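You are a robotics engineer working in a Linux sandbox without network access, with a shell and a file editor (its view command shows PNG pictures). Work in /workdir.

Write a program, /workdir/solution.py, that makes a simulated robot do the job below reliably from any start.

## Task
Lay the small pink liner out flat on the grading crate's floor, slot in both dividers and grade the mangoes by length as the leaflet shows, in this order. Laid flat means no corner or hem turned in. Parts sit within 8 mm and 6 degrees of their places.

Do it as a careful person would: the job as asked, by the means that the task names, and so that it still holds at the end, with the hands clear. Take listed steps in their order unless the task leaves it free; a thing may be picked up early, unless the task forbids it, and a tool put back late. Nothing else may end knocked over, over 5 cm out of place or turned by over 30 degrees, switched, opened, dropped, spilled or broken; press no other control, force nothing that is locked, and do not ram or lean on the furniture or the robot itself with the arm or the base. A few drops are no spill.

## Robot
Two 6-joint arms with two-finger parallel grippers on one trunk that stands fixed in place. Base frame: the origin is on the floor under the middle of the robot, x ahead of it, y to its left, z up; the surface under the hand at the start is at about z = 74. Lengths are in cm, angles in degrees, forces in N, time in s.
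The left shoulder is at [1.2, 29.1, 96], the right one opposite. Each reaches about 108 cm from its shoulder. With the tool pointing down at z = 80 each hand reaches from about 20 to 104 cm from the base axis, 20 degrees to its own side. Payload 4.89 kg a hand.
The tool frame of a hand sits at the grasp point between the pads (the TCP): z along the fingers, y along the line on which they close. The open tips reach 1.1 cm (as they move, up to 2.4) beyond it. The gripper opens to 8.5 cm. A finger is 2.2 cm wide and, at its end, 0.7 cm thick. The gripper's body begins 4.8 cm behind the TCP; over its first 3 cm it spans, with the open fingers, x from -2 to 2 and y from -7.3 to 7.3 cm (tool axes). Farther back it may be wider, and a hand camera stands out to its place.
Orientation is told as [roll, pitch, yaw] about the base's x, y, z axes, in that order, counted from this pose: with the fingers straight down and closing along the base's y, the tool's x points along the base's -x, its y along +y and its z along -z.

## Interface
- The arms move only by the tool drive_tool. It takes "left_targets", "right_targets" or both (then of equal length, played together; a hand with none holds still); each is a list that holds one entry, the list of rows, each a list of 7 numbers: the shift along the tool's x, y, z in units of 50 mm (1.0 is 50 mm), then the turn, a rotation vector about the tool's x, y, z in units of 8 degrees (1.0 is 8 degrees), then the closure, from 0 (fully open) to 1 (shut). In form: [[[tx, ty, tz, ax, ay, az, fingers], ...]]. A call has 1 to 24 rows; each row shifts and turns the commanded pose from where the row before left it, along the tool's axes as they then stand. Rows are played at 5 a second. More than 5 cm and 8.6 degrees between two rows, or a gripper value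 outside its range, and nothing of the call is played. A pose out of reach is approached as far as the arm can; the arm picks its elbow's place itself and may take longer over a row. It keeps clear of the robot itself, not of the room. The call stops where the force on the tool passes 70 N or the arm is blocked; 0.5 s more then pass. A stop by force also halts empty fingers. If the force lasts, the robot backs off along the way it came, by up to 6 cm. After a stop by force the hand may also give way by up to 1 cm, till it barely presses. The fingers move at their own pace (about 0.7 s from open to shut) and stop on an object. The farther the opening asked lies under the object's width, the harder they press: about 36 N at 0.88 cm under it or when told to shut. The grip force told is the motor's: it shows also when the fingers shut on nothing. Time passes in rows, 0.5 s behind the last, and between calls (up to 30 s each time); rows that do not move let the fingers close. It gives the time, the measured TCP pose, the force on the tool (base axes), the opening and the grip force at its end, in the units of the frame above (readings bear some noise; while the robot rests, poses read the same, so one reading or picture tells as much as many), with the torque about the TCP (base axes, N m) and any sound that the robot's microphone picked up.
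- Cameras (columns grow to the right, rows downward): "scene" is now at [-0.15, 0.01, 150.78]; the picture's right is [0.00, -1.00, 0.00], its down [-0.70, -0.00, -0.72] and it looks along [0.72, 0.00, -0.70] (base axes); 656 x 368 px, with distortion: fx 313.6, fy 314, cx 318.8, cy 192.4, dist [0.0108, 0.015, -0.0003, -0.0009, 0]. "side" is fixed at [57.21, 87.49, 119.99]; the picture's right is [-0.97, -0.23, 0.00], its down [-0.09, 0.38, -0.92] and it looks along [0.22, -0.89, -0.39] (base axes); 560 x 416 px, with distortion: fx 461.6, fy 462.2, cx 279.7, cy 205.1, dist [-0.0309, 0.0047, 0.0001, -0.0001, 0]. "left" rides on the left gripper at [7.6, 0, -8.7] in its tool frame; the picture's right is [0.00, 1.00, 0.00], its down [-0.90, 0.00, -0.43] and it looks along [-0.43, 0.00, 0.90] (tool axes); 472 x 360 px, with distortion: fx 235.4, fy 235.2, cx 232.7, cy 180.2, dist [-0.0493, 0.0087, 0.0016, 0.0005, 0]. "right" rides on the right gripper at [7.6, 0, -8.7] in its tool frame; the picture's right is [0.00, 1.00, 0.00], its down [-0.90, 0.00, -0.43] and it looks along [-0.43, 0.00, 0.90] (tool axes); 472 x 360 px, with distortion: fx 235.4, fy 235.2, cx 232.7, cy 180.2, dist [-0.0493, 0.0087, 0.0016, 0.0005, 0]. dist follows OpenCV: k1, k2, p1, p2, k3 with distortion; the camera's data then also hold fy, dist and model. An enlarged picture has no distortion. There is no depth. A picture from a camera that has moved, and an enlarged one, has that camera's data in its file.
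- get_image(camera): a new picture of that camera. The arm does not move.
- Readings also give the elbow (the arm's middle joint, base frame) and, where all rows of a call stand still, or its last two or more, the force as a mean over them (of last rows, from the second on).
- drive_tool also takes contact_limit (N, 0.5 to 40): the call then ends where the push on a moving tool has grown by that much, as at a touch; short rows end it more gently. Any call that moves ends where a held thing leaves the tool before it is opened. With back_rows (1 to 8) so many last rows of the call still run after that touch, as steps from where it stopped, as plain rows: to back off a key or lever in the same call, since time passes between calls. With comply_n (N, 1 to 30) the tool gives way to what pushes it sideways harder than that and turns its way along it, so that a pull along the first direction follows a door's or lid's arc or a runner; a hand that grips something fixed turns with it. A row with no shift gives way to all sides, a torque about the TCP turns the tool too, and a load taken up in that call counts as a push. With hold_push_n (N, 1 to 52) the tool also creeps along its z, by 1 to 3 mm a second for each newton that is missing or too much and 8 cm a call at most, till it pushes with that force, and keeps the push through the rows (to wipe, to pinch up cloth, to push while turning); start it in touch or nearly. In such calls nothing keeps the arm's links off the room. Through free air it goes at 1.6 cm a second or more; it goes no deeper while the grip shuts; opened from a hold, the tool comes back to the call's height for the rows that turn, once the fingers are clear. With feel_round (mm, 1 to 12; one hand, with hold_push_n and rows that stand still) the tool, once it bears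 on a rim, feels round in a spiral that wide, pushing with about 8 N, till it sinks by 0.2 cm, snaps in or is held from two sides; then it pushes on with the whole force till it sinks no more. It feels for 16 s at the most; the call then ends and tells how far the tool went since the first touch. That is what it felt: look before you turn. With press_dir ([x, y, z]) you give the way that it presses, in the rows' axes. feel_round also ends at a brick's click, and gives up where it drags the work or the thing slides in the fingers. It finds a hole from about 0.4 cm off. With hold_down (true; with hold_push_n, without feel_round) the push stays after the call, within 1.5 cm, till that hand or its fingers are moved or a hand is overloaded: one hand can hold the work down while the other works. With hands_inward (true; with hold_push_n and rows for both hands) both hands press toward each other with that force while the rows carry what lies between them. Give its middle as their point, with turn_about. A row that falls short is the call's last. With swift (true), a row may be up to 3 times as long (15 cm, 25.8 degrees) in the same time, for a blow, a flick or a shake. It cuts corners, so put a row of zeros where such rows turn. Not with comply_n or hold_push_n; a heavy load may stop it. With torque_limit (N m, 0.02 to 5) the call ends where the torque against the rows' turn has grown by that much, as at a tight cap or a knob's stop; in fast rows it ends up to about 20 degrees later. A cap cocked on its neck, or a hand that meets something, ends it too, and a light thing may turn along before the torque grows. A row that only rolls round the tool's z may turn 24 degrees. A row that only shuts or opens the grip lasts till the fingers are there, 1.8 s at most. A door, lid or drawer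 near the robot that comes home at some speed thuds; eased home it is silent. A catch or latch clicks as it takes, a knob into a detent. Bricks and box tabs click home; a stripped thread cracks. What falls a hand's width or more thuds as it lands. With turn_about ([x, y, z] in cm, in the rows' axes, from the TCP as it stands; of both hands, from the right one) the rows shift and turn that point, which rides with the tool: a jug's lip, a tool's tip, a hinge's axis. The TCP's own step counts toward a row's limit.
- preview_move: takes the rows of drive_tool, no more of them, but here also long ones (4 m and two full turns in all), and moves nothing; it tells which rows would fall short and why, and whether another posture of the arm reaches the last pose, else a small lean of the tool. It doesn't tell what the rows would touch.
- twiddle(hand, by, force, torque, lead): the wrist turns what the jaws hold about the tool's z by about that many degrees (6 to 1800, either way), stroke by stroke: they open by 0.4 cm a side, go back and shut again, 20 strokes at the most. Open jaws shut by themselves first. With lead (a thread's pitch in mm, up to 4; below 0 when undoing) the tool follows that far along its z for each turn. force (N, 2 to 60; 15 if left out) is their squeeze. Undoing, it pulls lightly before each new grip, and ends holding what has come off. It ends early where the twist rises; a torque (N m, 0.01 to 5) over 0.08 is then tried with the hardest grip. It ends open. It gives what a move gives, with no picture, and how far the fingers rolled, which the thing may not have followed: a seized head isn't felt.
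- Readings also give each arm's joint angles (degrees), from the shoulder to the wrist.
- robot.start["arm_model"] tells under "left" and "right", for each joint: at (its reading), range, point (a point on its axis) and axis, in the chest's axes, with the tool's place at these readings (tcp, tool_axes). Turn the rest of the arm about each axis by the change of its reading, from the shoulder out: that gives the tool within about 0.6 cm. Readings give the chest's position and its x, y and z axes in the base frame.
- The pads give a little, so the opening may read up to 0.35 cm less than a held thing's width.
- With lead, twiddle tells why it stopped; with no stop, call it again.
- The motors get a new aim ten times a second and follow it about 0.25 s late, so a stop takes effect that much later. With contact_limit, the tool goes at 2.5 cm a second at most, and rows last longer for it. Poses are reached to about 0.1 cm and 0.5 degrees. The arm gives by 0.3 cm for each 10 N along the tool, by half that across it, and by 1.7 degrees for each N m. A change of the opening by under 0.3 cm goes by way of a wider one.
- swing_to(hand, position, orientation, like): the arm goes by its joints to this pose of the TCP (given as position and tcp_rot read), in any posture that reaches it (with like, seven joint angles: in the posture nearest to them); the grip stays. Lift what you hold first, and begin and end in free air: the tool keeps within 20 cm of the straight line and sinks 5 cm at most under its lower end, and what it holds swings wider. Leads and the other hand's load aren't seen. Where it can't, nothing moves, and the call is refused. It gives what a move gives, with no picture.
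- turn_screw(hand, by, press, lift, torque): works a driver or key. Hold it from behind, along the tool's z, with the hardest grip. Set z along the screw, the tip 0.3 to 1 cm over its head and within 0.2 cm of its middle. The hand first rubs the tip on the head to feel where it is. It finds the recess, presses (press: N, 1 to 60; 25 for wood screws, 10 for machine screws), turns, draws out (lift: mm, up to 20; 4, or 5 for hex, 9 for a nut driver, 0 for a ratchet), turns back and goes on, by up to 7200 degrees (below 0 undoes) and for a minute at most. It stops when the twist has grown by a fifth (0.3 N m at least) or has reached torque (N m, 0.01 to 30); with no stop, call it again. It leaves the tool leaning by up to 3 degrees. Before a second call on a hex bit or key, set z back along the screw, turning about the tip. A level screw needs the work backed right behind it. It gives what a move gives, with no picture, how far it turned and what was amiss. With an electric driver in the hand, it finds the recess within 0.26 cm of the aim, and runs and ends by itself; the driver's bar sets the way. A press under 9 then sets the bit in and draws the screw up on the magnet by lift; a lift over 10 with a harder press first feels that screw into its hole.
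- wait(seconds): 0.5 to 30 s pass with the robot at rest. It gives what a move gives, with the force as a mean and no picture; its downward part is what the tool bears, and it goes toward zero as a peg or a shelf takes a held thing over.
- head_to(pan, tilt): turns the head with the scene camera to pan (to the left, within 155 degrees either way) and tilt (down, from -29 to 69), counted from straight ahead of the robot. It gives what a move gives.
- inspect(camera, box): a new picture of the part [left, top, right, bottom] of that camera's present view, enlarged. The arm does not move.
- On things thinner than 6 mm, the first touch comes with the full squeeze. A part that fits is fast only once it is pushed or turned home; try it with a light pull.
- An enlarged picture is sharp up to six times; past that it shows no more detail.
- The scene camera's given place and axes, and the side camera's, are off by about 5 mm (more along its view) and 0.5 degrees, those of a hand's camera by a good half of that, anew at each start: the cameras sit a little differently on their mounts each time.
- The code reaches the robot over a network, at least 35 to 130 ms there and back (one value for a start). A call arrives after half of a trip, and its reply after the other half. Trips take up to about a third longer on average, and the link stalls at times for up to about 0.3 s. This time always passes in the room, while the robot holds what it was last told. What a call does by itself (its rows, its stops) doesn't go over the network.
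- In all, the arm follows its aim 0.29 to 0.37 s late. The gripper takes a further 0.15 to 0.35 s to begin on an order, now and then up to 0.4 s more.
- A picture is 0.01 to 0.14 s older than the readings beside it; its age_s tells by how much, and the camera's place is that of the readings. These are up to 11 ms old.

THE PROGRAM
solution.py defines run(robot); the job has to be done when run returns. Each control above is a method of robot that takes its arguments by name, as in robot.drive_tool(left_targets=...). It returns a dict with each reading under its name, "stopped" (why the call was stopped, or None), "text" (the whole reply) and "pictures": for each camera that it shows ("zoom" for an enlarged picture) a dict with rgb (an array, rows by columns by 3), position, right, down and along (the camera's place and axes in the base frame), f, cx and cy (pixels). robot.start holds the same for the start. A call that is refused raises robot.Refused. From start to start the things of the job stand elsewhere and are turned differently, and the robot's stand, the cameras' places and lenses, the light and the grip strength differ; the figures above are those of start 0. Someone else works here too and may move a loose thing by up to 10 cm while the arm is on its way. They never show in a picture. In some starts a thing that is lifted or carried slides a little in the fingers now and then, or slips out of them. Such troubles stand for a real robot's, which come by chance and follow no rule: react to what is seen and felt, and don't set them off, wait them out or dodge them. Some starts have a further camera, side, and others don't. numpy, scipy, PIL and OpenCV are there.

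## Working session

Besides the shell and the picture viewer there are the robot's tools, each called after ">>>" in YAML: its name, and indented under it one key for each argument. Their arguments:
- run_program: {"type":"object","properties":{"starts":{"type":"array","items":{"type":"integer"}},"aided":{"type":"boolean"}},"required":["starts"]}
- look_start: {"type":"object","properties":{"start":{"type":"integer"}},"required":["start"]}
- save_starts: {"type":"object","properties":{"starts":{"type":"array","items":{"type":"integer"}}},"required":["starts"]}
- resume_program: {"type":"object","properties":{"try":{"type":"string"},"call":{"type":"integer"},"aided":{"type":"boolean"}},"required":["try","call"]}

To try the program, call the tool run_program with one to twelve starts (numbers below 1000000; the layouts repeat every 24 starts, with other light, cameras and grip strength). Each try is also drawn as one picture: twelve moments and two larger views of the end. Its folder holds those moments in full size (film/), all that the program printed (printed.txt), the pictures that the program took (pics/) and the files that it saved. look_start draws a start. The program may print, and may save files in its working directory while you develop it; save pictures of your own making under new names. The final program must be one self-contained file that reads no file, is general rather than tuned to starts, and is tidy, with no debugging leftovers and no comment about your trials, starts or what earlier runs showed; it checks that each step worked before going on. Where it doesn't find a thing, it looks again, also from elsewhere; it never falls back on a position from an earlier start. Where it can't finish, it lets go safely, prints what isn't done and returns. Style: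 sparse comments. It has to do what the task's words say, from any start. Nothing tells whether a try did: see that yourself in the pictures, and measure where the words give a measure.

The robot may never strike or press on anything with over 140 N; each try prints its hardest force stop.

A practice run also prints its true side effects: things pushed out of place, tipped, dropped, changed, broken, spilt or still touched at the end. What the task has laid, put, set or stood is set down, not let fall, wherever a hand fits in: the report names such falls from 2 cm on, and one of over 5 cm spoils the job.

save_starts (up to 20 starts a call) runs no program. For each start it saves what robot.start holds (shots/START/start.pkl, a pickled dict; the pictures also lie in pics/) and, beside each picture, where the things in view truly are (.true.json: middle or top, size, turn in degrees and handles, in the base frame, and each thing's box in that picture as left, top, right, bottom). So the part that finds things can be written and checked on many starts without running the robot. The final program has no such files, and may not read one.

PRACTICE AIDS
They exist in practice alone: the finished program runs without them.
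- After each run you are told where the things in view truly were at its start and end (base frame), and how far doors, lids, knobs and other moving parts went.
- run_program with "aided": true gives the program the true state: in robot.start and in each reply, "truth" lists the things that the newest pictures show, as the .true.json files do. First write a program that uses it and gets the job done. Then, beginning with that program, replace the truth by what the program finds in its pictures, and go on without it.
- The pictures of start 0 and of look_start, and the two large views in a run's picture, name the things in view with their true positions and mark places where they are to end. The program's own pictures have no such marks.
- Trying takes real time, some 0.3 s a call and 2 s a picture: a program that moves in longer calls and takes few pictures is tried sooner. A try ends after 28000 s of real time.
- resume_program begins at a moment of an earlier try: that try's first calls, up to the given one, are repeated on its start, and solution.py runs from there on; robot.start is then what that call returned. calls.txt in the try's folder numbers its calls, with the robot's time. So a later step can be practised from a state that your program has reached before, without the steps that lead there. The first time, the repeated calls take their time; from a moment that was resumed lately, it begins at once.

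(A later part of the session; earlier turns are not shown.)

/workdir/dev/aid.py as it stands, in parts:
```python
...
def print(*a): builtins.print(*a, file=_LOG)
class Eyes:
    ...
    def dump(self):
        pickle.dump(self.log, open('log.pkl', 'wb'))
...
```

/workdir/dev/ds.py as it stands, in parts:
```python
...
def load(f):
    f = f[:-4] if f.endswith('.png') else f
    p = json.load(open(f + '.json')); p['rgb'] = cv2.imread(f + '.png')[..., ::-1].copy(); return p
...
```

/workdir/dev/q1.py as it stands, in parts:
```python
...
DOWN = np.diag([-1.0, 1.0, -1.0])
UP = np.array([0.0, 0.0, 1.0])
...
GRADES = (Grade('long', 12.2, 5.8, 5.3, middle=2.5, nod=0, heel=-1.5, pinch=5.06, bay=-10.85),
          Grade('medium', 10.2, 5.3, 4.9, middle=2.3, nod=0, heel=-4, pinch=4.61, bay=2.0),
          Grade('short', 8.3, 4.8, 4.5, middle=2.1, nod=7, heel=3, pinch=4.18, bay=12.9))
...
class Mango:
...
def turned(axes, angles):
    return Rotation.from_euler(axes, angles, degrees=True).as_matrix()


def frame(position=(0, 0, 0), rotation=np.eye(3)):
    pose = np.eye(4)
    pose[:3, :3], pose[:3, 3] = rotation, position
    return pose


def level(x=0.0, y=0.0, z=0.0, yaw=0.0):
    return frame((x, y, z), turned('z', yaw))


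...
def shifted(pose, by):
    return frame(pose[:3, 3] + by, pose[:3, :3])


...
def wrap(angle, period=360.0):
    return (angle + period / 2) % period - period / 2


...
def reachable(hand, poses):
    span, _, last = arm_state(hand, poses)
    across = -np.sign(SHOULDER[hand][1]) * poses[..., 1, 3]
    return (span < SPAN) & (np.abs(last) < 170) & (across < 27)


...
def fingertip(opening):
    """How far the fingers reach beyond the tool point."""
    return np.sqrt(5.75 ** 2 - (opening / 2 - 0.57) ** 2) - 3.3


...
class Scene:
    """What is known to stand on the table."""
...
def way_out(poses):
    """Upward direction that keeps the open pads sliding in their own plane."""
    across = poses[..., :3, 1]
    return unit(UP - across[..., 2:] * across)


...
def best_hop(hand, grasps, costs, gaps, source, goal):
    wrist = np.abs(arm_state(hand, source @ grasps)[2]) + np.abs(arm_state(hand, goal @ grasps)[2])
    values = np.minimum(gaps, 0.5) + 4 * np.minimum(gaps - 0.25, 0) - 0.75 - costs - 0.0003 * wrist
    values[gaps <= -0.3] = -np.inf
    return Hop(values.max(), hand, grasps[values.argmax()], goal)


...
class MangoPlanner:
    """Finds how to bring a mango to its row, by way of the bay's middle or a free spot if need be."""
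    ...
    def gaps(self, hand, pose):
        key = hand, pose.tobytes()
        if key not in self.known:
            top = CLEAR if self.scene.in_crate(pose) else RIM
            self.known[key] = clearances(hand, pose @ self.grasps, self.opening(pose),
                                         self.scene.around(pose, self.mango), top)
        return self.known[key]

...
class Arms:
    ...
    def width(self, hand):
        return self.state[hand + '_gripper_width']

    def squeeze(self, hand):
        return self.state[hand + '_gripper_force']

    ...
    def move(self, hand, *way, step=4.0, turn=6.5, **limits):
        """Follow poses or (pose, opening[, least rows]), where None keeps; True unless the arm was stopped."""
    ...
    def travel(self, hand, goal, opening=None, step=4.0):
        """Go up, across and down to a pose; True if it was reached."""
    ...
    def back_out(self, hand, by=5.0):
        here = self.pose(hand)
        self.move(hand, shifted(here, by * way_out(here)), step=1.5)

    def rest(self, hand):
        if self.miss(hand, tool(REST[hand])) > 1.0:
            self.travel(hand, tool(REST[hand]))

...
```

```bash
cd /workdir/runs; for d in 036_start142 037_start142 038_start142 039_start142 040_start142 041_start142 042_start142; do echo == $d; cut -c1-260 $d/printed.txt; sed -n '/^def run(robot)/,$p' $d/solution.py | tail -22 | cut -c1-200; done
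```

```text
== 036_start142
4.35 9.7 [0.1, -0.3, 2.4]
def run(robot):
    r = robot.wait(seconds=0.5)
    print(r['right_gripper_width'], r['right_gripper_force'], r['right_force'])
== 037_start142
4.91 1.5 [0.2, -0.3, 0.3]
def run(robot):
    r = robot.wait(seconds=0.5)
    print(r['right_gripper_width'], r['right_gripper_force'], r['right_force'])
== 038_start142
('4.55:4.55/0.1', [0.7, -0.8, 0.0]) 4.55/0.1 ('4.90:4.88/0.1', [-1.1, 0.3, -0.1]) 4.88/0.0
('4.45:4.49/0.1', [-0.4, 0.2, -0.3]) 4.49/0.1 ('4.90:4.87/0.0', [0.1, 0.0, -0.1]) 4.87/0.1
('4.35:4.41/0.8', [0.3, -0.3, 0.5]) 4.41/0.9 ('4.90:4.91/0.0', [0.4, 0.2, -0.4]) 4.91/0.1
('4.25:4.31/2.9', [-0.3, 0.7, -0.1]) 4.31/2.9 ('4.90:4.89/0.0', [-0.1, -0.4, 0.2]) 4.89/0.1
('4.15:4.24/4.9', [0.3, -0.2, 0.7]) 4.24/5.1 ('4.90:4.86/0.2', [0.3, 0.0, -0.3]) 4.86/0.0
('4.55:4.61/0.2', [0.1, 0.3, -0.7]) 4.61/0.1 ('4.90:4.86/0.0', [1.0, -1.0, 0.7]) 4.86/0.1
def run(robot):
    def g(o, n=2):
        r = robot.drive_tool(right_targets=[[[0,0,0,0,0,0,1-o/8.54]]*n])
        return '%.2f:%.2f/%.1f' % (o, r['right_gripper_width'], r['right_gripper_force']), r['right_force']
    def w():
        r = robot.wait(seconds=1.0)
        return '%.2f/%.1f' % (r['right_gripper_width'], r['right_gripper_force'])
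    for o in (4.55, 4.45, 4.35, 4.25, 4.15, 4.55):
        print(g(o), w(), g(4.9), w())
== 039_start142
None 4.40:4.62/6.7 5.80:5.77/0.1
None 4.30:4.57/10.3 5.80:5.78/0.0
None 4.15:4.38/11.7 5.80:5.85/0.1
None 4.40:4.47/6.8 5.80:5.79/0.1
5.30:5.34/0.2 4.40:4.54/5.4 5.80:5.77/0.0
5.30:5.30/0.0 4.30:4.47/6.3 5.80:5.85/0.0
5.30:5.35/0.2 4.15:4.40/10.9 5.80:5.85/0.0
None 4.40:4.39/0.1 5.80:5.79/0.0
5.10:5.09/0.0 4.30:4.34/0.7 5.80:5.78/0.0
5.10:5.13/0.0 4.15:4.25/3.6 5.80:5.81/0.0
None 4.40:4.40/0.0 5.80:5.83/0.1
4.90:4.86/0.1 4.40:4.41/0.0 5.80:5.78/0.1
None 4.40:4.38/0.2 5.80:5.79/0.2
4.90:4.88/0.1 4.15:4.26/3.6 5.80:5.81/0.0
None 4.40:4.38/0.0 5.80:5.81/0.1
def run(robot):
    def g(o, n=2):
        r = robot.drive_tool(right_targets=[[[0,0,0,0,0,0,1-o/8.54]]*n])
        return '%.2f:%.2f/%.1f' % (o, r['right_gripper_width'], r['right_gripper_force'])
    for via, o in ((None, 4.4), (None, 4.3), (None, 4.15), (None, 4.4), (5.3, 4.4), (5.3, 4.3), (5.3, 4.15), (None, 4.4), (5.1, 4.3), (5.1, 4.15), (None, 4.4), (4.9, 4.4), (None, 4.4), (4.9, 4.15), (N
        print(via and g(via), g(o), g(5.8))
== 040_start142
long direct 5.32/0.0 5.32/0.0 5.31/0.0 5.32/0.0 5.32/0.0 5.32/0.1
   contact 5.61/0.0>5.31/0.0 5.60/0.2>5.21/0.1 5.61/0.2>5.18/0.1 5.59/0.1>5.19/0.1
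   direct 5.19/0.0 5.19/0.0
long direct 5.38/6.1 5.31/2.9 5.26/4.5 5.32/3.0 5.24/3.8 5.31/2.5
   contact 5.57/0.0>6.44/0.0 5.62/0.0>5.31/0.9 5.64/0.0>5.28/0.6 5.63/0.0>5.33/0.3
   direct 5.34/0.1 5.32/0.1
long direct 5.32/0.0 5.33/0.1 5.34/0.1 5.33/0.1 5.32/0.0 5.34/0.1
   contact 5.60/0.0>5.30/0.0 5.60/0.0>5.33/0.0 5.57/0.0>5.34/0.0 5.59/0.1>5.34/0.1
   direct 5.30/0.0 5.31/0.1
medium direct 4.74/0.0 4.76/0.0 4.79/0.0 4.74/0.1 4.74/0.1 4.78/0.1
   contact 5.13/0.1>4.75/0.1 5.15/0.0>4.76/0.0 5.16/0.0>4.76/0.0 5.18/0.0>4.77/0.1
   direct 4.75/0.1 4.75/0.0
medium direct 4.97/6.3 4.96/7.0 4.94/8.6 4.96/6.0 4.97/7.6 4.83/2.0
   contact 5.10/0.0>4.40/20.5 5.17/0.0>4.78/0.9 5.08/0.0>4.78/0.2 5.11/0.1>4.80/0.6
   direct 4.80/0.1 4.78/0.3
no
no
short direct 4.62/8.4 4.58/7.5 4.65/8.2 4.63/7.9 4.61/10.2 4.66/10.7
   contact 4.78/2.8>4.58/9.0 4.75/0.2>4.56/5.0 4.66/0.0>4.46/5.6 4.79/0.0>4.23/30.0
   direct 4.42/1.1 4.43/0.5
short direct 4.39/0.1 4.41/0.2 4.41/0.1 4.40/0.0 4.41/0.1 4.38/0.1
   contact 4.69/0.0>4.38/0.0 4.68/0.0>4.38/0.0 4.67/0.1>4.42/0.0 4.69/0.1>4.42/0.0
   direct 4.39/0.1 4.41/0.2
    T = [t for t in robot.get_image(camera='scene')['truth'] if 'mango' in t['name']]
    a.rest('left')
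    def g(o):
        a.grip('right', o)
        return '%.2f/%.1f' % (a.width('right'), a.squeeze('right'))
    for k, t in enumerate(T):
        gr = [g_ for g_ in GRADES if t['name'].startswith(g_.name)][0]
        W = gr.width - (0 if gr.name == 'short' else 0.13)
        P = tool(np.array(t['centre']) + (0, 0, fingertip(gr.width - 0.3) - 1.4), yaw=wrap(t['yaw'], 180))
        if not a.travel('right', shifted(P, 8 * UP), gr.width + 1): print('no'); continue
        a.move('right', P, step=1)
        out = []
        for i in range(6):
            out.append(g(W - 0.4)); g(gr.width + (1.0 if i % 2 else 0.5))
        print(gr.name, 'direct', *out); out = []
        for i in range(4):
            out.append(g(W - 0.05) + '>' + g(W - 0.4)); g(gr.width + 0.5)
        print('   contact', *out); out = []
        for i in range(2):
            out.append(g(W - 0.4)); g(gr.width + 0.5)
        print('   direct', *out)
        a.back_out('right')
== 041_start142
long [1.3]5.40/5.7>5.40/5.9 [1.5]5.36/7.0>5.39/7.7 [1.4]5.43/5.5>5.43/5.9 [2.4]5.38/6.3>5.38/6.3 [2.5]5.41/6.1>5.41/6.5 [2.5]5.33/0.1>5.33/0.2 [1.3]5.22/0.0>5.22/0.1 [1.4]5.22/0.2>5.22/0.0 [1.3]5.23/0.1>5.23/0.5 [1.2]5.26/0.1>5.26/0.0 [1.3]5.24/0.0>5.24/0.2 [1
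long [1.4]5.46/5.8>5.46/5.9 [1.5]5.37/7.0>5.37/6.7 [1.3]5.38/8.1>5.38/7.9 [1.5]5.43/6.7>5.43/6.8 [2.4]5.35/0.2>5.35/0.3 [1.4]5.32/0.0>5.32/0.1 [1.5]5.32/0.0>5.32/0.1 [1.1]5.33/0.0>5.33/0.0 [1.4]5.33/0.1>5.33/0.0 [1.3]5.33/0.0>5.33/0.1 [1.5]5.31/0.1>5.31/0.1 [1
medium [2.8]4.85/3.1>4.85/2.8 [1.5]4.83/3.6>4.83/3.3 [1.3]4.83/4.7>4.83/4.2 [1.5]4.80/4.2>4.80/4.6 [1.4]4.79/4.0>4.79/4.5 [1.5]4.79/4.4>4.79/4.4 [1.4]4.82/4.6>4.82/4.9 [1.3]4.81/5.2>4.81/4.9 [1.3]4.83/3.3>4.83/3.2 [1.2]4.85/2.0>4.85/3.5 [1.3]4.86/3.3>4.86/3.7 
short [1.3]4.61/7.7>4.61/8.1 [1.4]4.64/7.8>4.64/7.6 [1.3]4.64/7.9>4.64/8.0 [1.4]4.64/7.7>4.64/7.7 [1.3]4.70/7.9>4.63/9.4 [2.1]4.64/8.0>4.64/9.7 [2.1]4.60/9.6>4.60/9.2 [2.1]4.66/7.9>4.58/9.6 [1.4]4.16/24.4>4.44/1.6 [1.3]4.43/0.6>4.43/0.8 [1.2]4.40/1.8>4.40/1.5 
short [2.3]4.64/9.9>4.64/9.7 [2.0]4.61/10.0>4.61/10.3 [1.3]4.67/8.8>4.67/8.5 [2.1]4.62/9.7>4.62/10.4 [2.1]4.65/9.1>4.65/9.4 [2.4]4.63/9.0>4.63/9.3 [2.3]4.67/7.4>4.61/9.5 [2.6]4.60/11.2>4.60/9.7 [2.2]4.59/9.1>4.59/9.1 [2.6]4.63/0.1>4.40/1.1 [1.3]4.42/0.7>4.42/0
def run(robot):
    a = Arms(robot)
    T = [t for t in robot.get_image(camera='scene')['truth'] if 'mango' in t['name'] and t['centre'][1] < -40 and t['centre'][0] < 95]
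    a.rest('left')
    def g(o, dz):
        t = a.state['time_s']
        r = robot.drive_tool(right_targets=[[[0, 0, dz / 5, 0, 0, 0, 1 - o / 8.54]]])
        s = '%.2f/%.1f' % (r['right_gripper_width'], r['right_gripper_force'])
        a.state = r2 = robot.wait(seconds=1.0); a.asked['right'] = o
        return '[%.1f]' % (r['time_s'] - t) + s + '>%.2f/%.1f' % (a.width('right'), a.squeeze('right'))
    for k, t in enumerate(T):
        gr = [g_ for g_ in GRADES if t['name'].startswith(g_.name)][0]
        W = gr.width - (0 if gr.name == 'short' else 0.13)
        P = tool(np.array(t['centre']) + (0, 0, fingertip(gr.width - 0.3) - 1.4), yaw=wrap(t['yaw'], 180))
        if not a.travel('right', shifted(P, 8 * UP), gr.width + 1): print('no'); continue
        a.move('right', P, step=1)
        out = []
        for i in range(12):
            out.append(g(W - 0.4, -0.06)); g(gr.width + (1.0 if i % 2 else 0.5), 0.06)
        print(gr.name, *out); out = []
        a.back_out('right')
== 042_start142
['stopped', 'text', 'every row is in reach', 'truth', 'pictures']
long [1.6]5.39/6>5.39/6>5.39/6>5.39/6 [1.5]4.83/20>5.27/0>5.27/0>5.27/0 [1.5]5.29/0>5.29/0>5.29/0>5.29/0 [1.5]5.29/0>5.29/0>5.29/1>5.29/0 [1.5]5.28/0>5.28/0>5.28/0>5.28/0 [1.6]5.28/0>5.28/0>5.28/0>5.28/0 [1.5]5.27/0>5.27/0>5.27/0>5.27/0 [1.5]5.29/0>5.29/0>5.29
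long [1.7]4.81/18>5.70/0>5.28/0>5.28/0 [1.6]5.28/0>5.28/0>5.28/0>5.28/0 [1.5]5.28/0>5.28/0>5.28/0>5.28/0 [1.5]5.27/0>5.27/0>5.27/0>5.27/0 [1.5]5.28/0>5.28/0>5.28/0>5.28/0 [1.6]5.29/0>5.29/0>5.29/0>5.29/0 [1.7]5.28/1>5.28/0>5.28/0>5.28/0 [1.5]5.30/0>5.30/0>5.30
medium [1.5]4.44/24>5.14/0>4.82/1>4.82/0 [1.6]4.79/0>4.79/0>4.79/0>4.79/0 [1.5]4.78/0>4.78/0>4.78/0>4.78/0 [1.6]4.79/0>4.79/0>4.79/0>4.79/0 [1.6]4.79/0>4.79/0>4.79/0>4.79/0 [1.5]4.78/1>4.78/0>4.78/1>4.78/1 [1.5]4.76/0>4.76/1>4.76/0>4.76/1 [1.5]4.77/1>4.77/1>4.
short [1.5]4.54/13>4.63/10>4.63/10>4.63/10 [1.5]4.61/5>4.67/8>4.67/8>4.67/8 [1.6]4.68/11>4.59/10>4.59/10>4.59/10 [1.6]4.57/14>4.64/8>4.64/8>4.64/8 [1.5]4.68/8>4.68/9>4.68/8>4.68/8 [1.6]4.61/10>4.61/10>4.61/10>4.61/10 [1.6]4.59/10>4.59/11>4.59/11>4.59/11 [1.6]4
short [1.5]4.65/9>4.65/8>4.65/8>4.65/9 [1.5]4.65/8>4.65/8>4.65/8>4.65/8 [1.7]4.64/8>4.62/10>4.62/10>4.62/10 [1.6]4.06/22>4.39/0>4.39/0>4.39/0 [1.6]4.41/0>4.41/0>4.41/0>4.41/0 [1.5]4.44/0>4.44/0>4.44/0>4.44/0 [1.5]4.41/0>4.41/0>4.41/0>4.41/0 [1.5]4.44/0>4.44/0>
    T = [t for t in robot.get_image(camera='scene')['truth'] if 'mango' in t['name'] and t['centre'][1] < -40 and t['centre'][0] < 95]
    a.rest('left')
    r = robot.preview_move(right_targets=[[[0, 0, 0, 0, 0, 0, 0]]]); print(list(r))
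    def g(o, turn):
        t = a.state['time_s']
        r = robot.drive_tool(right_targets=[[[0, 0, 0, 0, turn / 8, 0, 1 - o / 8.54]]])
        s = '[%.1f]%.2f/%.0f' % (r['time_s'] - t, r['right_gripper_width'], r['right_gripper_force'])
        for i in range(3 if turn > 0 else 1):
            a.state = r2 = robot.wait(seconds=0.5); a.asked['right'] = o
            s += '>%.2f/%.0f' % (a.width('right'), a.squeeze('right'))
        return s
    for k, t in enumerate(T):
        gr = [g_ for g_ in GRADES if t['name'].startswith(g_.name)][0]
        W = gr.width - (0 if gr.name == 'short' else 0.13)
        P = tool(np.array(t['centre']) + (0, 0, fingertip(gr.width - 0.3) - 1.4), yaw=wrap(t['yaw'], 180))
        if not a.travel('right', shifted(P, 8 * UP), gr.width + 1): print('no'); continue
        a.move('right', P, step=1)
        out = []
        for i in range(12):
            out.append(g(W - 0.4, 3)); g(gr.width + (1.0 if i % 2 else 0.5), -3)
        print(gr.name, *out); out = []
        a.back_out('right')
```

```bash
cd /workdir; cat > dev/x9.py <<'EOF'


VARIANTS = VARS
def run(robot):
    a = Arms(robot); h = 'right'
    T = [t for t in robot.get_image(camera='scene')['truth'] if 'mango' in t['name']]
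    T.sort(key=lambda t: t['name'])
    a.rest('left')
    W0 = dict(long=5.68, medium=5.25, short=4.86)
    def rows(orders, **kw):
        t = a.state['time_s']
        rr = [[0, 0, 0, 0, 0, 0, 1 - o / 8.54] if not isinstance(o, tuple) else [0, 0, o[1] / 5, 0, o[2] / 8, 0, 1 - o[0] / 8.54] for o in orders]
        a.state = r = robot.drive_tool(right_targets=[rr], **kw); a.asked[h] = (1 - rr[-1][6]) * 8.54
        return '[%.1f%s]%.2f/%.0f' % (r['time_s'] - t, '!' if r['stopped'] else '', a.width(h), a.squeeze(h))
    for k, t in enumerate(T):
        gr = [g_ for g_ in GRADES if t['name'].startswith(g_.name)][0]
        W = W0[gr.name]
        for pitch in (0, 15, -15, 30, -30):
            P = level(*t['centre'], wrap(t['yaw'], 180)) @ frame(rotation=turned('y', pitch) @ DOWN)
            P = shifted(P, -(fingertip(gr.width - 0.3) - 1.4) * P[:3, 2])
            if reachable(h, P) and reachable(h, shifted(P, 8 * UP)): break
        if not a.travel(h, shifted(P, 8 * UP), gr.width + 0.9): print('no'); continue
        a.move(h, P, step=1)
        name, f = VARIANTS[k % len(VARIANTS)]
        out = []
        for i in range(NN):
            s = f(rows, W)
            if a.squeeze(h) < 1.5 or a.width(h) < W - 0.75:
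                a.state = robot.wait(seconds=1); s += '>%.2f/%.0f' % (a.width(h), a.squeeze(h))
            out.append(s)
            dead = a.squeeze(h) < 1.5
            rows([gr.width + (0.9 if i % 2 else 0.5)] * 2)
            if dead: break
        print(gr.name, name, *out)
        a.back_out(h)
EOF
cat > dev/mk9.sh <<'EOF'
#!/bin/bash
cd /workdir; (cat dev/q1.py; echo "NN = $1"; echo "VARS = $2"; cat dev/x9.py) > solution.py; python3 -m py_compile solution.py
EOF
chmod +x dev/mk9.sh
dev/mk9.sh 8 "[('d.64', lambda r, W: r([W-.64]*2)), ('d.75', lambda r, W: r([W-.75]*2)), ('d.55', lambda r, W: r([W-.55]*2))]"
```

```text
(no output)
```

>>> run_program:
  starts: [204]
  aided: true

```text
start 204: the program ran to its end; ended at 243 s after 132 calls; force stops 1, the hardest at 87 N; side effects: grade long1 broken; grade medium0 broken; grade medium2 broken; grade short0 broken; grade short1 broken; picture: runs/058_start204/film.png
truly, at the start (base frame, cm): small pink liner middle [80.0, 35.5, 74.1], its own corners [[63.9, 24.5, 74.0], [96.8, 25.7, 74.0], [96.1, 46.5, 74.0], [63.1, 45.4, 74.0]], 100% lying open; grading crate's floor top [79.0, -8.0, 74.8], turned -90.0 degrees; crate divider middle [88.7, 21.0, 79.1], turned -12.0 degrees; crate divider middle [88.0, 17.5, 79.1], turned -12.0 degrees; long netted mango middle [70.7, -33.4, 76.5], turned 6.0 degrees; long netted mango middle [93.3, -44.1, 76.5], turned 177.0 degrees; long netted mango middle [80.7, -53.8, 76.5], turned -19.0 degrees; medium netted mango middle [84.3, -35.1, 76.3], turned -178.0 degrees; medium netted mango middle [68.2, -44.1, 76.3], turned 2.0 degrees; medium netted mango middle [98.0, -53.1, 76.3], turned 12.0 degrees; short netted mango middle [97.0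, -33.3, 76.1], turned 1.0 degrees; short netted mango middle [80.4, -43.9, 76.1], turned 174.0 degrees; short netted mango middle [68.1, -57.4, 76.1], turned -180.0 degrees; grading crate middle [79.0, -8.0, 79.5], turned -90.0 degrees
truly, at the end (base frame, cm): small pink liner middle [80.0, 35.5, 74.1], its own corners [[63.9, 24.5, 74.0], [96.8, 25.7, 74.0], [96.1, 46.5, 74.0], [63.1, 45.4, 74.0]], 100% lying open; grading crate's floor top [79.0, -7.7, 74.8], turned -90.0 degrees; crate divider middle [88.7, 21.0, 79.1], turned -12.0 degrees; crate divider middle [88.0, 17.5, 79.1], turned -12.0 degrees; long netted mango middle [70.7, -33.4, 76.5], turned 6.0 degrees; long netted mango middle [93.3, -43.8, 76.5], turned 177.0 degrees; long netted mango middle [80.6, -53.6, 76.5], turned -18.0 degrees; medium netted mango middle [84.3, -35.1, 76.3], turned -178.0 degrees; medium netted mango middle [68.1, -44.0, 76.3], turned 2.0 degrees; medium netted mango middle [97.9, -53.0, 76.3], turned 13.0 degrees; short netted mango middle [97.1, -33.2, 76.1], turned 1.0 degrees; short netted mango middle [80.4, -43.8, 76.1], turned 174.0 degrees; short netted mango middle [68.2, -57.3, 76.1], turned -180.0 degrees
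long d.64 [1.3]5.05/0>5.05/0
long d.75 [2.4!]5.01/0>5.01/0
long d.55 [2.0]5.33/10 [2.0]5.31/10 [2.0]5.31/11 [2.0]5.32/10 [2.2]5.30/10 [2.0]5.32/10 [2.2]5.34/10 [2.3]5.28/10
medium d.64 [2.0]4.90/10 [2.7!]4.70/0>4.70/0
medium d.75 [2.2]4.77/12 [2.2]4.73/10 [2.2]4.74/10 [2.2]4.73/10 [2.2]4.70/11 [2.0]4.71/10 [2.0]4.76/10 [2.0]4.72/10
medium d.55 [2.2]4.86/10 [2.2]4.91/9 [2.2]4.87/10 [2.2!]4.85/0>4.72/0
short d.64 [2.2]4.47/11 [2.0]4.49/11 [2.0]4.49/10 [2.1]4.44/11 [2.2]4.47/10 [2.3]4.46/10 [2.6!]4.24/1>4.24/1
short d.75 [2.4]4.30/10 [2.0]4.31/11 [1.7]4.33/8 [2.2]4.31/10 [2.1]4.31/10 [2.2]4.37/9 [2.2]4.36/9 [2.2]4.34/10
short d.55 [2.4]4.56/13 [2.2]4.59/13 [2.0]4.54/14 [2.1]4.53/13 [2.2]4.62/13 [2.5]4.58/13 [2.2]4.61/13 [2.1]4.56/13
```

```bash
cd /workdir; cat > dev/x10.py <<'EOF'


def run(robot):
    a = Arms(robot); h = 'right'
    a.back_out(h, 10)
    def call(tag, rr, n=6, left=None, **kw):
        t = robot.wait(seconds=0.5)['time_s']
        rr = [[0, 0, dz / 5, 0, 0, az / 8, 1 - o / 8.54] for o, dz, az in rr]
        if left: kw['left_targets'] = [left]
        r = robot.drive_tool(right_targets=[rr], **kw)
        s = '%s [%.2f]%.2f/%.0f' % (tag, r['time_s'] - t, r['right_gripper_width'], r['right_gripper_force'])
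        for i in range(n):
            r = robot.get_image(camera='right')
            s += ' [%.2f]%.2f/%.0f' % (r['time_s'] - t, r['right_gripper_width'], r['right_gripper_force'])
        print(s)
    call('still', [(4.6, 0, 0)], 2)
    call('open', [(8.5, -1, 0)], 4)
    call('shift', [(4.6, -1, 0)], 8)
    call('open', [(8.5, 1, 0)], 0)
    call('swift', [(4.6, -1, 0)], 4, swift=True)
    call('open', [(8.5, 1, 0)], 0)
    call('left', [(4.6, 0, 0)], 4, left=[[0, 0, -0.2, 0, 0, 0, 0]])
    call('open', [(8.5, 1, 0)], 0)
    call('limit', [(4.6, -0.4, 0)], 4, contact_limit=5)
    call('open', [(8.5, 1, 0)], 0)
    call('shut', [(0, -1, 0)], 8)
    call('nochange', [(0, -1, 0)], 0)
EOF
cat dev/q1.py dev/x10.py > solution.py
```

```text
(no output)
```

>>> resume_program:
  try: "054_start204"
  call: 128
  aided: true

```text
start 204: the program crashed; ended at 290 s after 4 calls; force stops 0; side effects: grade long1 broken; picture: runs/059_start204/film.png
truly, at the start (base frame, cm): small pink liner middle [80.0, 35.5, 74.1], its own corners [[63.9, 24.5, 74.0], [96.8, 25.7, 74.0], [96.1, 46.5, 74.0], [63.1, 45.4, 74.0]], 100% lying open; grading crate's floor top [79.0, -8.0, 74.8], turned -90.0 degrees; crate divider middle [88.7, 21.0, 79.1], turned -12.0 degrees; crate divider middle [88.0, 17.5, 79.1], turned -12.0 degrees; long netted mango middle [70.7, -33.4, 76.5], turned 6.0 degrees; long netted mango middle [93.3, -44.1, 76.5], turned 177.0 degrees; long netted mango middle [80.7, -53.8, 76.5], turned -19.0 degrees; medium netted mango middle [84.3, -35.1, 76.3], turned -178.0 degrees; medium netted mango middle [68.2, -44.1, 76.3], turned 2.0 degrees; medium netted mango middle [98.0, -53.1, 76.3], turned 12.0 degrees; short netted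 mango middle [97.0, -33.3, 76.1], turned 1.0 degrees; short netted mango middle [80.4, -43.9, 76.1], turned 174.0 degrees; short netted mango middle [68.1, -57.4, 76.1], turned -180.0 degrees; grading crate middle [79.0, -8.0, 79.5], turned -90.0 degrees
truly, at the end (base frame, cm): small pink liner middle [79.2, -7.8, 75.0], its own corners [[68.5, 8.5, 74.8], [68.9, -24.5, 74.8], [89.9, -24.2, 74.8], [89.3, 8.7, 76.6]], 100% lying open; grading crate's floor top [79.0, -8.0, 74.8], turned -90.0 degrees; crate divider middle [78.9, -4.2, 79.5], turned 0.0 degrees; crate divider middle [78.9, -15.9, 79.5], turned 0.0 degrees; long netted mango middle [70.7, -33.4, 76.5], turned 6.0 degrees; long netted mango middle [76.9, 2.7, 77.3], turned -124.0 degrees; long netted mango middle [80.7, -53.8, 76.5], turned -19.0 degrees; medium netted mango middle [84.3, -35.1, 76.3], turned -178.0 degrees; medium netted mango middle [68.2, -44.1, 76.3], turned 2.0 degrees; medium netted mango middle [98.0, -53.1, 76.3], turned 12.0 degrees; short netted mango middle [97.0, -33.3, 76.1], turned 1.0 degrees; short netted mango middle [80.4, -43.9, 76.1], turned 174.0 degrees; short netted mango middle [68.1, -57.4, 76.1], turned -180.0 degrees; grading crate middle [79.0, -8.0, 79.5], turned -90.0 degrees
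Traceback (most recent call last):
  File "solution.py", line 530, in run
    call('still', [(4.6, 0, 0)], 2)
    ~~~~^^^^^^^^^^^^^^^^^^^^^^^^^^^
  File "solution.py", line 528, in call
    s += ' [%.2f]%.2f/%.0f' % (r['time_s'] - t, r['right_gripper_width'], r['right_gripper_force'])
                               ~^^^^^^^^^^
KeyError: 'time_s'
```

```bash
cd /workdir; cat > dev/x10.py <<'EOF'


def run(robot):
    a = Arms(robot); h = 'right'
    a.back_out(h, 10)
    r = robot.get_image(camera='right'); print([k for k in r], r['text'][:300], [k for k in r['pictures']['right']])
    def call(tag, rr, n=6, left=None, **kw):
        t = robot.wait(seconds=0.5)['time_s']
        rr = [[0, 0, dz / 5, 0, 0, az / 8, 1 - o / 8.54] for o, dz, az in rr]
        if left: kw['left_targets'] = [left]
        r = robot.drive_tool(right_targets=[rr], **kw)
        s = '%s [%.2f]%.2f/%.0f' % (tag, r['time_s'] - t, r['right_gripper_width'], r['right_gripper_force'])
        for i in range(n):
            r = robot.head_to(pan=0, tilt=45)
            s += ' [%.2f]%.2f/%.0f' % (r['time_s'] - t, r['right_gripper_width'], r['right_gripper_force'])
        print(s)
    call('still', [(4.6, 0, 0)], 2)
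    call('open', [(8.5, -1, 0)], 2)
    call('shift', [(4.6, -1, 0)], 2)
    call('open', [(8.5, 1, 0)], 0)
    call('swift', [(4.6, -1, 0)], 2, swift=True)
    call('open', [(8.5, 1, 0)], 0)
    call('left', [(4.6, 0, 0)], 2, left=[[0, 0, -0.2, 0, 0, 0, 0]])
    call('open', [(8.5, 1, 0)], 0)
    call('limit', [(4.6, -0.4, 0)], 2, contact_limit=5)
    call('open', [(8.5, 1, 0)], 0)
    call('shut', [(0, -1, 0)], 2)
    call('nochange', [(0, -1, 0)], 0)
    call('open', [(8.5, 1, 0)], 0)
    call('small', [(8.0, 1, 0)], 2)
    call('small', [(7.9, -1, 0)], 2)
    call('small', [(7.8, 0, 0)], 2)
    call('ramp', [(7.8 - 0.1 * k, 0, 0) for k in range(1, 11)], 2)
    call('ramp', [(6.8 - 0.1 * k, 0.3 * (-1) ** k, 0) for k in range(1, 11)], 2)
    call('ramp', [(5.8 - 0.35 * k, 0, 0) for k in range(1, 6)], 2)
EOF
cat dev/q1.py dev/x10.py > solution.py
```

```text
(no output)
```

>>> resume_program:
  try: "054_start204"
  call: 128
  aided: true

```text
start 204: the program ran to its end; ended at 365 s after 66 calls; force stops 0; side effects: grade long1 broken; picture: runs/060_start204/film.png
truly, at the start (base frame, cm): small pink liner middle [80.0, 35.5, 74.1], its own corners [[63.9, 24.5, 74.0], [96.8, 25.7, 74.0], [96.1, 46.5, 74.0], [63.1, 45.4, 74.0]], 100% lying open; grading crate's floor top [79.0, -8.0, 74.8], turned -90.0 degrees; crate divider middle [88.7, 21.0, 79.1], turned -12.0 degrees; crate divider middle [88.0, 17.5, 79.1], turned -12.0 degrees; long netted mango middle [70.7, -33.4, 76.5], turned 6.0 degrees; long netted mango middle [93.3, -44.1, 76.5], turned 177.0 degrees; long netted mango middle [80.7, -53.8, 76.5], turned -19.0 degrees; medium netted mango middle [84.3, -35.1, 76.3], turned -178.0 degrees; medium netted mango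 middle [68.2, -44.1, 76.3], turned 2.0 degrees; medium netted mango middle [98.0, -53.1, 76.3], turned 12.0 degrees; short netted mango middle [97.0, -33.3, 76.1], turned 1.0 degrees; short netted mango middle [80.4, -43.9, 76.1], turned 174.0 degrees; short netted mango middle [68.1, -57.4, 76.1], turned -180.0 degrees; grading crate middle [79.0, -8.0, 79.5], turned -90.0 degrees
truly, at the end (base frame, cm): small pink liner middle [79.2, -7.8, 75.0], its own corners [[68.5, 8.5, 74.8], [68.9, -24.5, 74.8], [89.9, -24.2, 74.8], [89.3, 8.7, 76.6]], 100% lying open; grading crate's floor top [79.0, -8.0, 74.8], turned -90.0 degrees; crate divider middle [78.9, -4.2, 79.5], turned 0.0 degrees; crate divider middle [78.9, -15.9, 79.5], turned 0.0 degrees; long netted mango middle [70.7, -33.4, 76.5], turned 6.0 degrees; long netted mango middle [76.9, 2.7, 77.3], turned -124.0 degrees; long netted mango middle [80.7, -53.8, 76.5], turned -19.0 degrees; medium netted mango middle [84.3, -35.1, 76.3], turned -178.0 degrees; medium netted mango middle [68.2, -44.1, 76.3], turned 2.0 degrees; medium netted mango middle [98.0, -53.1, 76.3], turned 12.0 degrees; short netted mango middle [97.0, -33.3, 76.1], turned 1.0 degrees; short netted mango middle [80.4, -43.9, 76.1], turned 174.0 degrees; short netted mango middle [68.1, -57.4, 76.1], turned -180.0 degrees; grading crate middle [79.0, -8.0, 79.5], turned -90.0 degrees
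['stopped', 'text', 'taken', 'truth', 'pictures'] taken ['position', 'right', 'down', 'along', 'f', 'cx', 'cy', 'fy', 'dist', 'model', 'age_s', 'rgb']
still [1.40]4.63/0 [2.50]4.63/0 [3.50]4.63/0
open [1.40]8.50/0 [2.40]8.50/0 [3.50]8.50/0
shift [1.40]4.63/0 [2.50]4.63/0 [3.50]4.63/0
open [1.50]8.50/0
swift [1.40]4.65/0 [2.50]4.65/0 [3.50]4.65/0
open [1.50]8.53/0
left [1.50]4.65/0 [2.60]4.65/0 [3.60]4.65/0
open [1.40]8.52/0
limit [1.40]4.60/0 [2.50]4.60/0 [3.50]4.60/0
open [1.40]8.53/0
shut [1.40]0.01/30 [2.50]0.01/29 [3.50]0.01/29
nochange [0.80]0.01/29
open [1.50]8.48/0
small [1.40]7.98/0 [2.50]7.98/0 [3.50]7.98/0
small [0.90]7.98/0 [1.90]7.98/0 [3.00]7.98/0
small [1.40]7.82/0 [2.50]7.82/0 [3.50]7.82/0
ramp [3.50]6.80/0 [4.50]6.80/0 [5.70]6.80/0
ramp [3.20]5.82/0 [4.30]5.82/0 [5.30]5.82/0
ramp [2.00]4.06/0 [3.00]4.06/0 [4.10]4.06/0
```

```bash
cd /workdir; cat > dev/x9.py <<'EOF'


VARIANTS = VARS
def run(robot):
    a = Arms(robot); h = 'right'
    truth = robot.get_image(camera='scene')['truth']
    T = sorted([t for t in truth if 'mango' in t['name']], key=lambda t: t['name'])
    C = [t for t in truth if 'floor' in t['name']][0]
    sc = Scene(level(*C['top'][:2], 0, C['yaw']))
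    sc.mangoes = [Mango([g_ for g_ in GRADES if t['name'].startswith(g_.name)][0], level(*t['centre'], t['yaw'])) for t in T]
    a.rest('left')
    W0 = dict(long=5.68, medium=5.25, short=4.86)
    def rows(orders, **kw):
        t = a.state['time_s']
        rr = [[0, 0, 0, 0, 0, 0, 1 - o / 8.54] if not isinstance(o, tuple) else [0, 0, o[1] / 5, 0, o[2] / 8, 0, 1 - o[0] / 8.54] for o in orders]
        a.state = r = robot.drive_tool(right_targets=[rr], **kw); a.asked[h] = (1 - rr[-1][6]) * 8.54
        return '[%.1f%s]%.2f/%.0f' % (r['time_s'] - t, '!' if r['stopped'] else '', a.width(h), a.squeeze(h))
    for k, m in enumerate(sc.mangoes):
        gr = m.grade; W = W0[gr.name]
        pl = MangoPlanner(sc, m); hop = best_hop(h, pl.grasps, pl.costs, pl.gaps(h, m.pose), m.pose, m.pose)
        P = m.pose @ hop.grasp
        if not a.travel(h, shifted(P, 8 * way_out(P)), gr.width + 0.9): print('no'); continue
        a.move(h, P, step=1)
        name, f = VARIANTS[(k + k // 3) % len(VARIANTS)]
        out = []
        for i in range(NN):
            s = f(rows, W)
            a.state = robot.wait(seconds=0.5)
            if a.squeeze(h) < 1.5 or abs(a.width(h) - float(s.split(']')[-1].split('/')[0])) > 0.05: s += '>%.2f/%.0f' % (a.width(h), a.squeeze(h))
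            out.append(s)
            dead = a.squeeze(h) < 1.5
            rows([gr.width + (0.9 if i % 2 else 0.5)])
            if dead: break
        print(gr.name, name, *out)
        a.back_out(h)
EOF
dev/mk9.sh 10 "[('ramp', lambda r, W: r(list(np.linspace(W+.4, W-.64, 11)))), ('two', lambda r, W: r([W+.05]) and r([W-.64])), ('wide', lambda r, W: r([W+1.8]) and r([W-.64]))]"
```

```text
(no output)
```

>>> run_program:
  starts: [204]
  aided: true

```text
start 204: the program ran to its end; ended at 377 s after 217 calls; force stops 0; side effects: grade long1 broken; grade long2 broken; grade medium0 broken; grade medium1 broken; grade medium2 broken; grade short0 broken; picture: runs/061_start204/film.png
truly, at the start (base frame, cm): small pink liner middle [80.0, 35.5, 74.1], its own corners [[63.9, 24.5, 74.0], [96.8, 25.7, 74.0], [96.1, 46.5, 74.0], [63.1, 45.4, 74.0]], 100% lying open; grading crate's floor top [79.0, -8.0, 74.8], turned -90.0 degrees; crate divider middle [88.7, 21.0, 79.1], turned -12.0 degrees; crate divider middle [88.0, 17.5, 79.1], turned -12.0 degrees; long netted mango middle [70.7, -33.4, 76.5], turned 6.0 degrees; long netted mango middle [93.3, -44.1, 76.5], turned 177.0 degrees; long netted mango middle [80.7, -53.8, 76.5], turned -19.0 degrees; medium netted mango middle [84.3, -35.1, 76.3], turned -178.0 degrees; medium netted mango middle [68.2, -44.1, 76.3], turned 2.0 degrees; medium netted mango middle [98.0, -53.1, 76.3], turned 12.0 degrees; short netted mango middle [97.0, -33.3, 76.1], turned 1.0 degrees; short netted mango middle [80.4, -43.9, 76.1], turned 174.0 degrees; short netted mango middle [68.1, -57.4, 76.1], turned -180.0 degrees; grading crate middle [79.0, -8.0, 79.5], turned -90.0 degrees
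truly, at the end (base frame, cm): small pink liner middle [80.0, 35.5, 74.1], its own corners [[63.9, 24.5, 74.0], [96.8, 25.7, 74.0], [96.1, 46.5, 74.0], [63.1, 45.4, 74.0]], 100% lying open; grading crate's floor top [79.0, -8.0, 74.8], turned -90.0 degrees; crate divider middle [88.7, 21.0, 79.1], turned -12.0 degrees; crate divider middle [88.0, 17.5, 79.1], turned -12.0 degrees; long netted mango middle [70.7, -33.1, 76.5], turned 8.0 degrees; long netted mango middle [93.3, -44.1, 76.5], turned 177.0 degrees; long netted mango middle [80.7, -53.6, 76.5], turned -19.0 degrees; medium netted mango middle [84.4, -34.7, 76.3], turned -179.0 degrees; medium netted mango middle [68.2, -44.0, 76.3], turned 2.0 degrees; medium netted mango middle [97.9, -53.1, 76.3], turned 12.0 degrees; short netted mango middle [97.2, -33.5, 76.1], turned -2.0 degrees; short netted mango middle [80.4, -43.8, 76.1], turned 173.0 degrees; short netted mango middle [68.3, -56.9, 76.1], turned 179.0 degrees
long ramp [3.4]5.32/16 [3.1]5.31/16 [3.7]5.32/16 [4.2]5.31/13 [4.3]5.30/15 [2.9]5.28/15 [3.1]5.31/14 [4.0]5.31/13 [3.0]5.31/14 [4.0]5.32/13
long two [2.3!]5.07/0>5.07/0
long wide [2.3]5.19/10 [2.2]5.24/12 [2.2]5.20/9 [2.0]5.24/9 [2.1]5.21/7 [2.2]4.55/17>5.05/0
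medium two [2.4!]4.65/0>4.65/0
medium wide [2.5!]4.60/0>4.60/0
medium ramp [3.5]4.82/13 [4.4]4.86/12 [4.3]4.84/10 [4.7]4.83/11 [3.8]4.81/10 [4.0]4.83/10 [3.3]4.81/12 [3.9]6.04/1>4.63/0
short wide [2.2]4.45/11 [2.2]4.49/12>4.43/11 [2.3]4.46/8 [2.3]4.51/12>4.44/10 [2.0]4.48/7 [2.1]3.90/20>4.56/0
short ramp [3.5]4.59/14 [3.6]4.51/12 [3.4]4.48/12 [4.0]4.47/12 [4.2]4.50/12 [3.4]4.49/12 [4.6]4.50/12 [4.2]4.50/12 [4.2]4.50/12 [4.6]4.48/11
short two [2.0]4.46/10 [1.8]4.47/11 [2.0]4.46/10 [1.9]4.43/12 [1.9]4.47/11 [1.3]4.44/13 [2.1]4.28/1 [1.1]4.34/4 [1.2]4.32/4 [1.2]4.35/4
```

```bash
cd /workdir; cat > dev/x10.py <<'EOF'


import pickle
def run(robot):
    a = Arms(robot); h = 'right'; out = []
    def call(o, n, turn):
        t = robot.wait(seconds=0.5)['time_s']
        r = robot.drive_tool(right_targets=[[[0, 0, 0, 0, turn / 8, 0, 1 - o / 8.54]]])
        pics = [robot.get_image(camera='right')['pictures']['right'] for i in range(n)]
        r2 = robot.wait(seconds=0.5)
        s = '%.2f [%.2f]%.2f/%.0f [%.2f]%.2f/%.0f' % (o, r['time_s'] - t, r['right_gripper_width'], r['right_gripper_force'], r2['time_s'] - t, r2['right_gripper_width'], r2['right_gripper_force'])
        print(s); out.append((s, [(p['age_s'], p['rgb']) for p in pics]))
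    for k in range(7):
        call(4.7, 16, 1.5); call(5.9, 1, -1.5)
    pickle.dump(out, open('film.pkl', 'wb'))
EOF
cat dev/q1.py dev/x10.py > solution.py
```

```text
(no output)
```

>>> resume_program:
  try: "054_start204"
  call: 128

```text
start 204: the program ran to its end; ended at 341 s after 161 calls; force stops 0; side effects: grade long1 broken; grade medium1 broken; picture: runs/062_start204/film.png
truly, at the start (base frame, cm): small pink liner middle [80.0, 35.5, 74.1], its own corners [[63.9, 24.5, 74.0], [96.8, 25.7, 74.0], [96.1, 46.5, 74.0], [63.1, 45.4, 74.0]], 100% lying open; grading crate's floor top [79.0, -8.0, 74.8], turned -90.0 degrees; crate divider middle [88.7, 21.0, 79.1], turned -12.0 degrees; crate divider middle [88.0, 17.5, 79.1], turned -12.0 degrees; long netted mango middle [70.7, -33.4, 76.5], turned 6.0 degrees; long netted mango middle [93.3, -44.1, 76.5], turned 177.0 degrees; long netted mango middle [80.7, -53.8, 76.5], turned -19.0 degrees; medium netted mango middle [84.3, -35.1, 76.3], turned -178.0 degrees; medium netted mango middle [68.2, -44.1, 76.3], turned 2.0 degrees; medium netted mango middle [98.0, -53.1, 76.3], turned 12.0 degrees; short netted mango middle [97.0, -33.3, 76.1], turned 1.0 degrees; short netted mango middle [80.4, -43.9, 76.1], turned 174.0 degrees; short netted mango middle [68.1, -57.4, 76.1], turned -180.0 degrees; grading crate middle [79.0, -8.0, 79.5], turned -90.0 degrees
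truly, at the end (base frame, cm): small pink liner middle [79.2, -7.8, 75.0], its own corners [[68.5, 8.5, 74.8], [68.9, -24.5, 74.8], [89.9, -24.2, 74.8], [89.3, 8.7, 76.6]], 100% lying open; grading crate's floor top [79.0, -8.0, 74.8], turned -90.0 degrees; crate divider middle [78.9, -4.2, 79.5], turned 0.0 degrees; crate divider middle [78.9, -15.9, 79.5], turned 0.0 degrees; long netted mango middle [70.7, -33.4, 76.5], turned 6.0 degrees; long netted mango middle [76.9, 2.7, 77.3], turned -124.0 degrees; long netted mango middle [80.7, -53.8, 76.5], turned -19.0 degrees; medium netted mango middle [84.3, -35.1, 76.3], turned -178.0 degrees; medium netted mango middle [68.2, -44.0, 76.3], turned 2.0 degrees; medium netted mango middle [98.0, -53.1, 76.3], turned 12.0 degrees; short netted mango middle [97.0, -33.3, 76.1], turned 1.0 degrees; short netted mango middle [80.4, -43.9, 76.1], turned 174.0 degrees; short netted mango middle [68.1, -57.4, 76.1], turned -180.0 degrees; grading crate middle [79.0, -8.0, 79.5], turned -90.0 degrees
4.70 [1.60]4.85/13 [3.40]4.86/9
5.90 [1.40]5.91/0 [2.50]5.91/0
4.70 [1.40]4.83/12 [3.30]4.87/10
5.90 [1.40]5.92/0 [2.50]5.92/0
4.70 [1.40]4.54/29 [3.20]4.71/0
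5.90 [1.40]5.93/0 [2.50]5.93/0
4.70 [1.40]4.71/0 [3.20]4.71/0
5.90 [1.50]5.93/0 [2.70]5.93/0
4.70 [1.40]4.72/0 [3.20]4.72/0
5.90 [1.40]5.94/0 [2.50]5.94/0
4.70 [1.40]4.72/0 [3.20]4.72/0
5.90 [1.40]5.93/0 [2.40]5.93/0
4.70 [1.40]4.70/0 [3.20]4.70/0
5.90 [1.40]5.92/0 [2.50]5.92/0
```

```bash
cd /workdir; ls runs/062_start204; python3 - <<'EOF'
import pickle, numpy as np, cv2
out = pickle.load(open('runs/062_start204/film.pkl','rb'))
ims=[out[0][1][0][1], out[1][1][0][1], out[4][1][0][1], out[4][1][-1][1]]
cv2.imwrite('dev/m.png', cv2.cvtColor(np.vstack([np.hstack(ims[:2]),np.hstack(ims[2:])]), cv2.COLOR_RGB2BGR))
print([round(a,2) for a,_ in out[0][1]])
EOF
sed -n 129,150p runs/062_start204/calls.txt
```

```text
calls.txt
film
film.pkl
film.png
pics
printed.txt
solution.py
[0.02, 0.04, 0.02, 0.04, 0.02, 0.04, 0.04, 0.04, 0.02, 0.04, 0.04, 0.03, 0.04, 0.03, 0.03, 0.02]
129 286.9 s wait
130 288.5 s drive_tool
131 288.6 s get_image
132 288.6 s get_image
133 288.6 s get_image
134 288.7 s get_image
135 288.8 s get_image
136 288.8 s get_image
137 288.8 s get_image
138 288.9 s get_image
139 288.9 s get_image
140 289.0 s get_image
141 289.0 s get_image
142 289.1 s get_image
143 289.1 s get_image
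144 289.2 s get_image
145 289.2 s get_image
146 289.3 s get_image
147 290.3 s wait
148 291.4 s wait
149 292.8 s drive_tool
150 292.8 s get_image
```

View /workdir/dev/m.png

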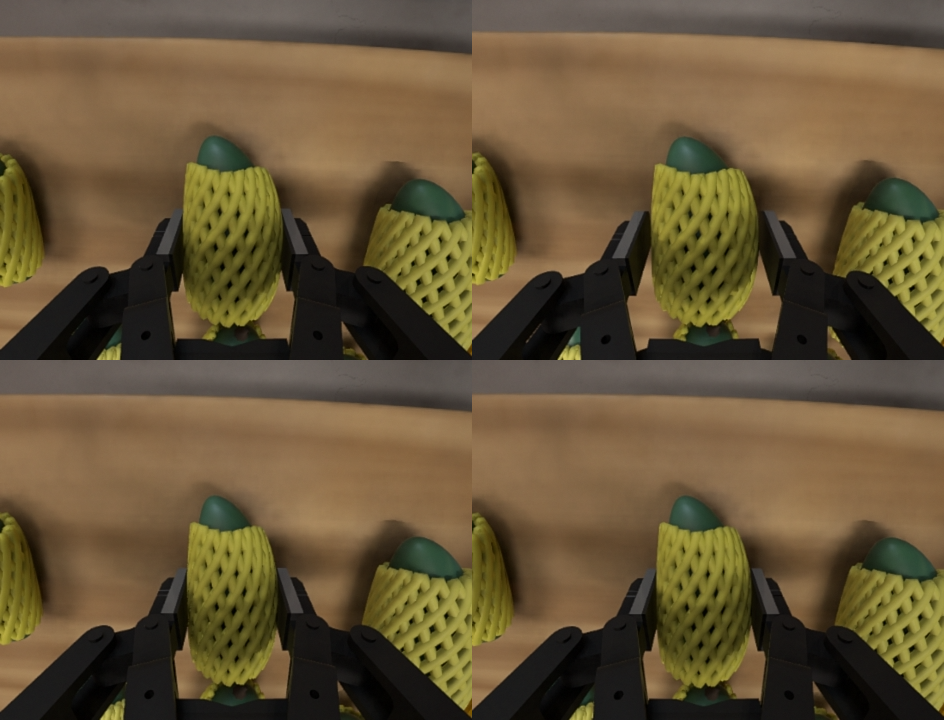

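```bash
cd /workdir; cat > dev/t_film.py <<'EOF'
import pickle, numpy as np, cv2, sys
out = pickle.load(open('runs/%s/film.pkl' % sys.argv[1],'rb'))
def gap(rgb):
    g = rgb[..., 0].astype(float)[222:246]
    # outer edges of the fingers against the wood
    prof = np.clip((g - 45) / 40, 0, 1)
    left = (1 - prof[:, 120:166]).sum(1).mean(); right = (1 - prof[:, 302:345]).sum(1).mean()
    return left + right
ref = [(float(s.split(']')[-1].split('/')[0]), gap(p[-1][1])) for s, p in out]
k = np.polyfit([r[1] for r in ref], [r[0] for r in ref], 1)
for s, p in out:
    print(s, ' '.join('%.2f' % np.polyval(k, gap(im)) for _, im in p))
EOF
python3 dev/t_film.py 062_start204
```

```text
4.70 [1.60]4.85/13 [3.40]4.86/9 4.88 4.95 4.85 4.86 4.89 4.87 4.91 4.94 4.89 4.94 5.00 4.92 4.96 4.93 4.93 4.82
5.90 [1.40]5.91/0 [2.50]5.91/0 5.69
4.70 [1.40]4.83/12 [3.30]4.87/10 4.75 4.80 4.86 4.79 4.81 4.91 4.88 4.91 4.85 4.81 4.93 4.99 4.92 4.82 4.85 4.86
5.90 [1.40]5.92/0 [2.50]5.92/0 5.75
4.70 [1.40]4.54/29 [3.20]4.71/0 4.27 3.98 3.94 3.80 3.79 3.76 3.76 4.10 5.10 5.31 6.89 6.08 5.24 4.98 4.72 4.79
5.90 [1.40]5.93/0 [2.50]5.93/0 5.65
4.70 [1.40]4.71/0 [3.20]4.71/0 4.76 4.71 4.68 4.68 4.76 4.67 4.77 4.77 4.71 4.81 4.71 4.69 4.73 4.69 4.71 4.77
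5.90 [1.50]5.93/0 [2.70]5.93/0 5.72
4.70 [1.40]4.72/0 [3.20]4.72/0 4.78 4.70 4.73 4.79 4.67 4.75 4.70 4.78 4.73 4.74 4.71 4.72 4.72 4.74 4.66 4.78
5.90 [1.40]5.94/0 [2.50]5.94/0 6.06
4.70 [1.40]4.72/0 [3.20]4.72/0 4.74 4.71 4.69 4.76 4.70 4.71 4.79 4.75 4.75 4.72 4.71 4.78 4.70 4.81 4.74 4.76
5.90 [1.40]5.93/0 [2.40]5.93/0 6.26
4.70 [1.40]4.70/0 [3.20]4.70/0 4.67 4.77 4.76 4.69 4.71 4.79 4.73 4.69 4.80 4.78 4.80 4.71 4.68 4.78 4.75 4.82
5.90 [1.40]5.92/0 [2.50]5.92/0 6.05
```

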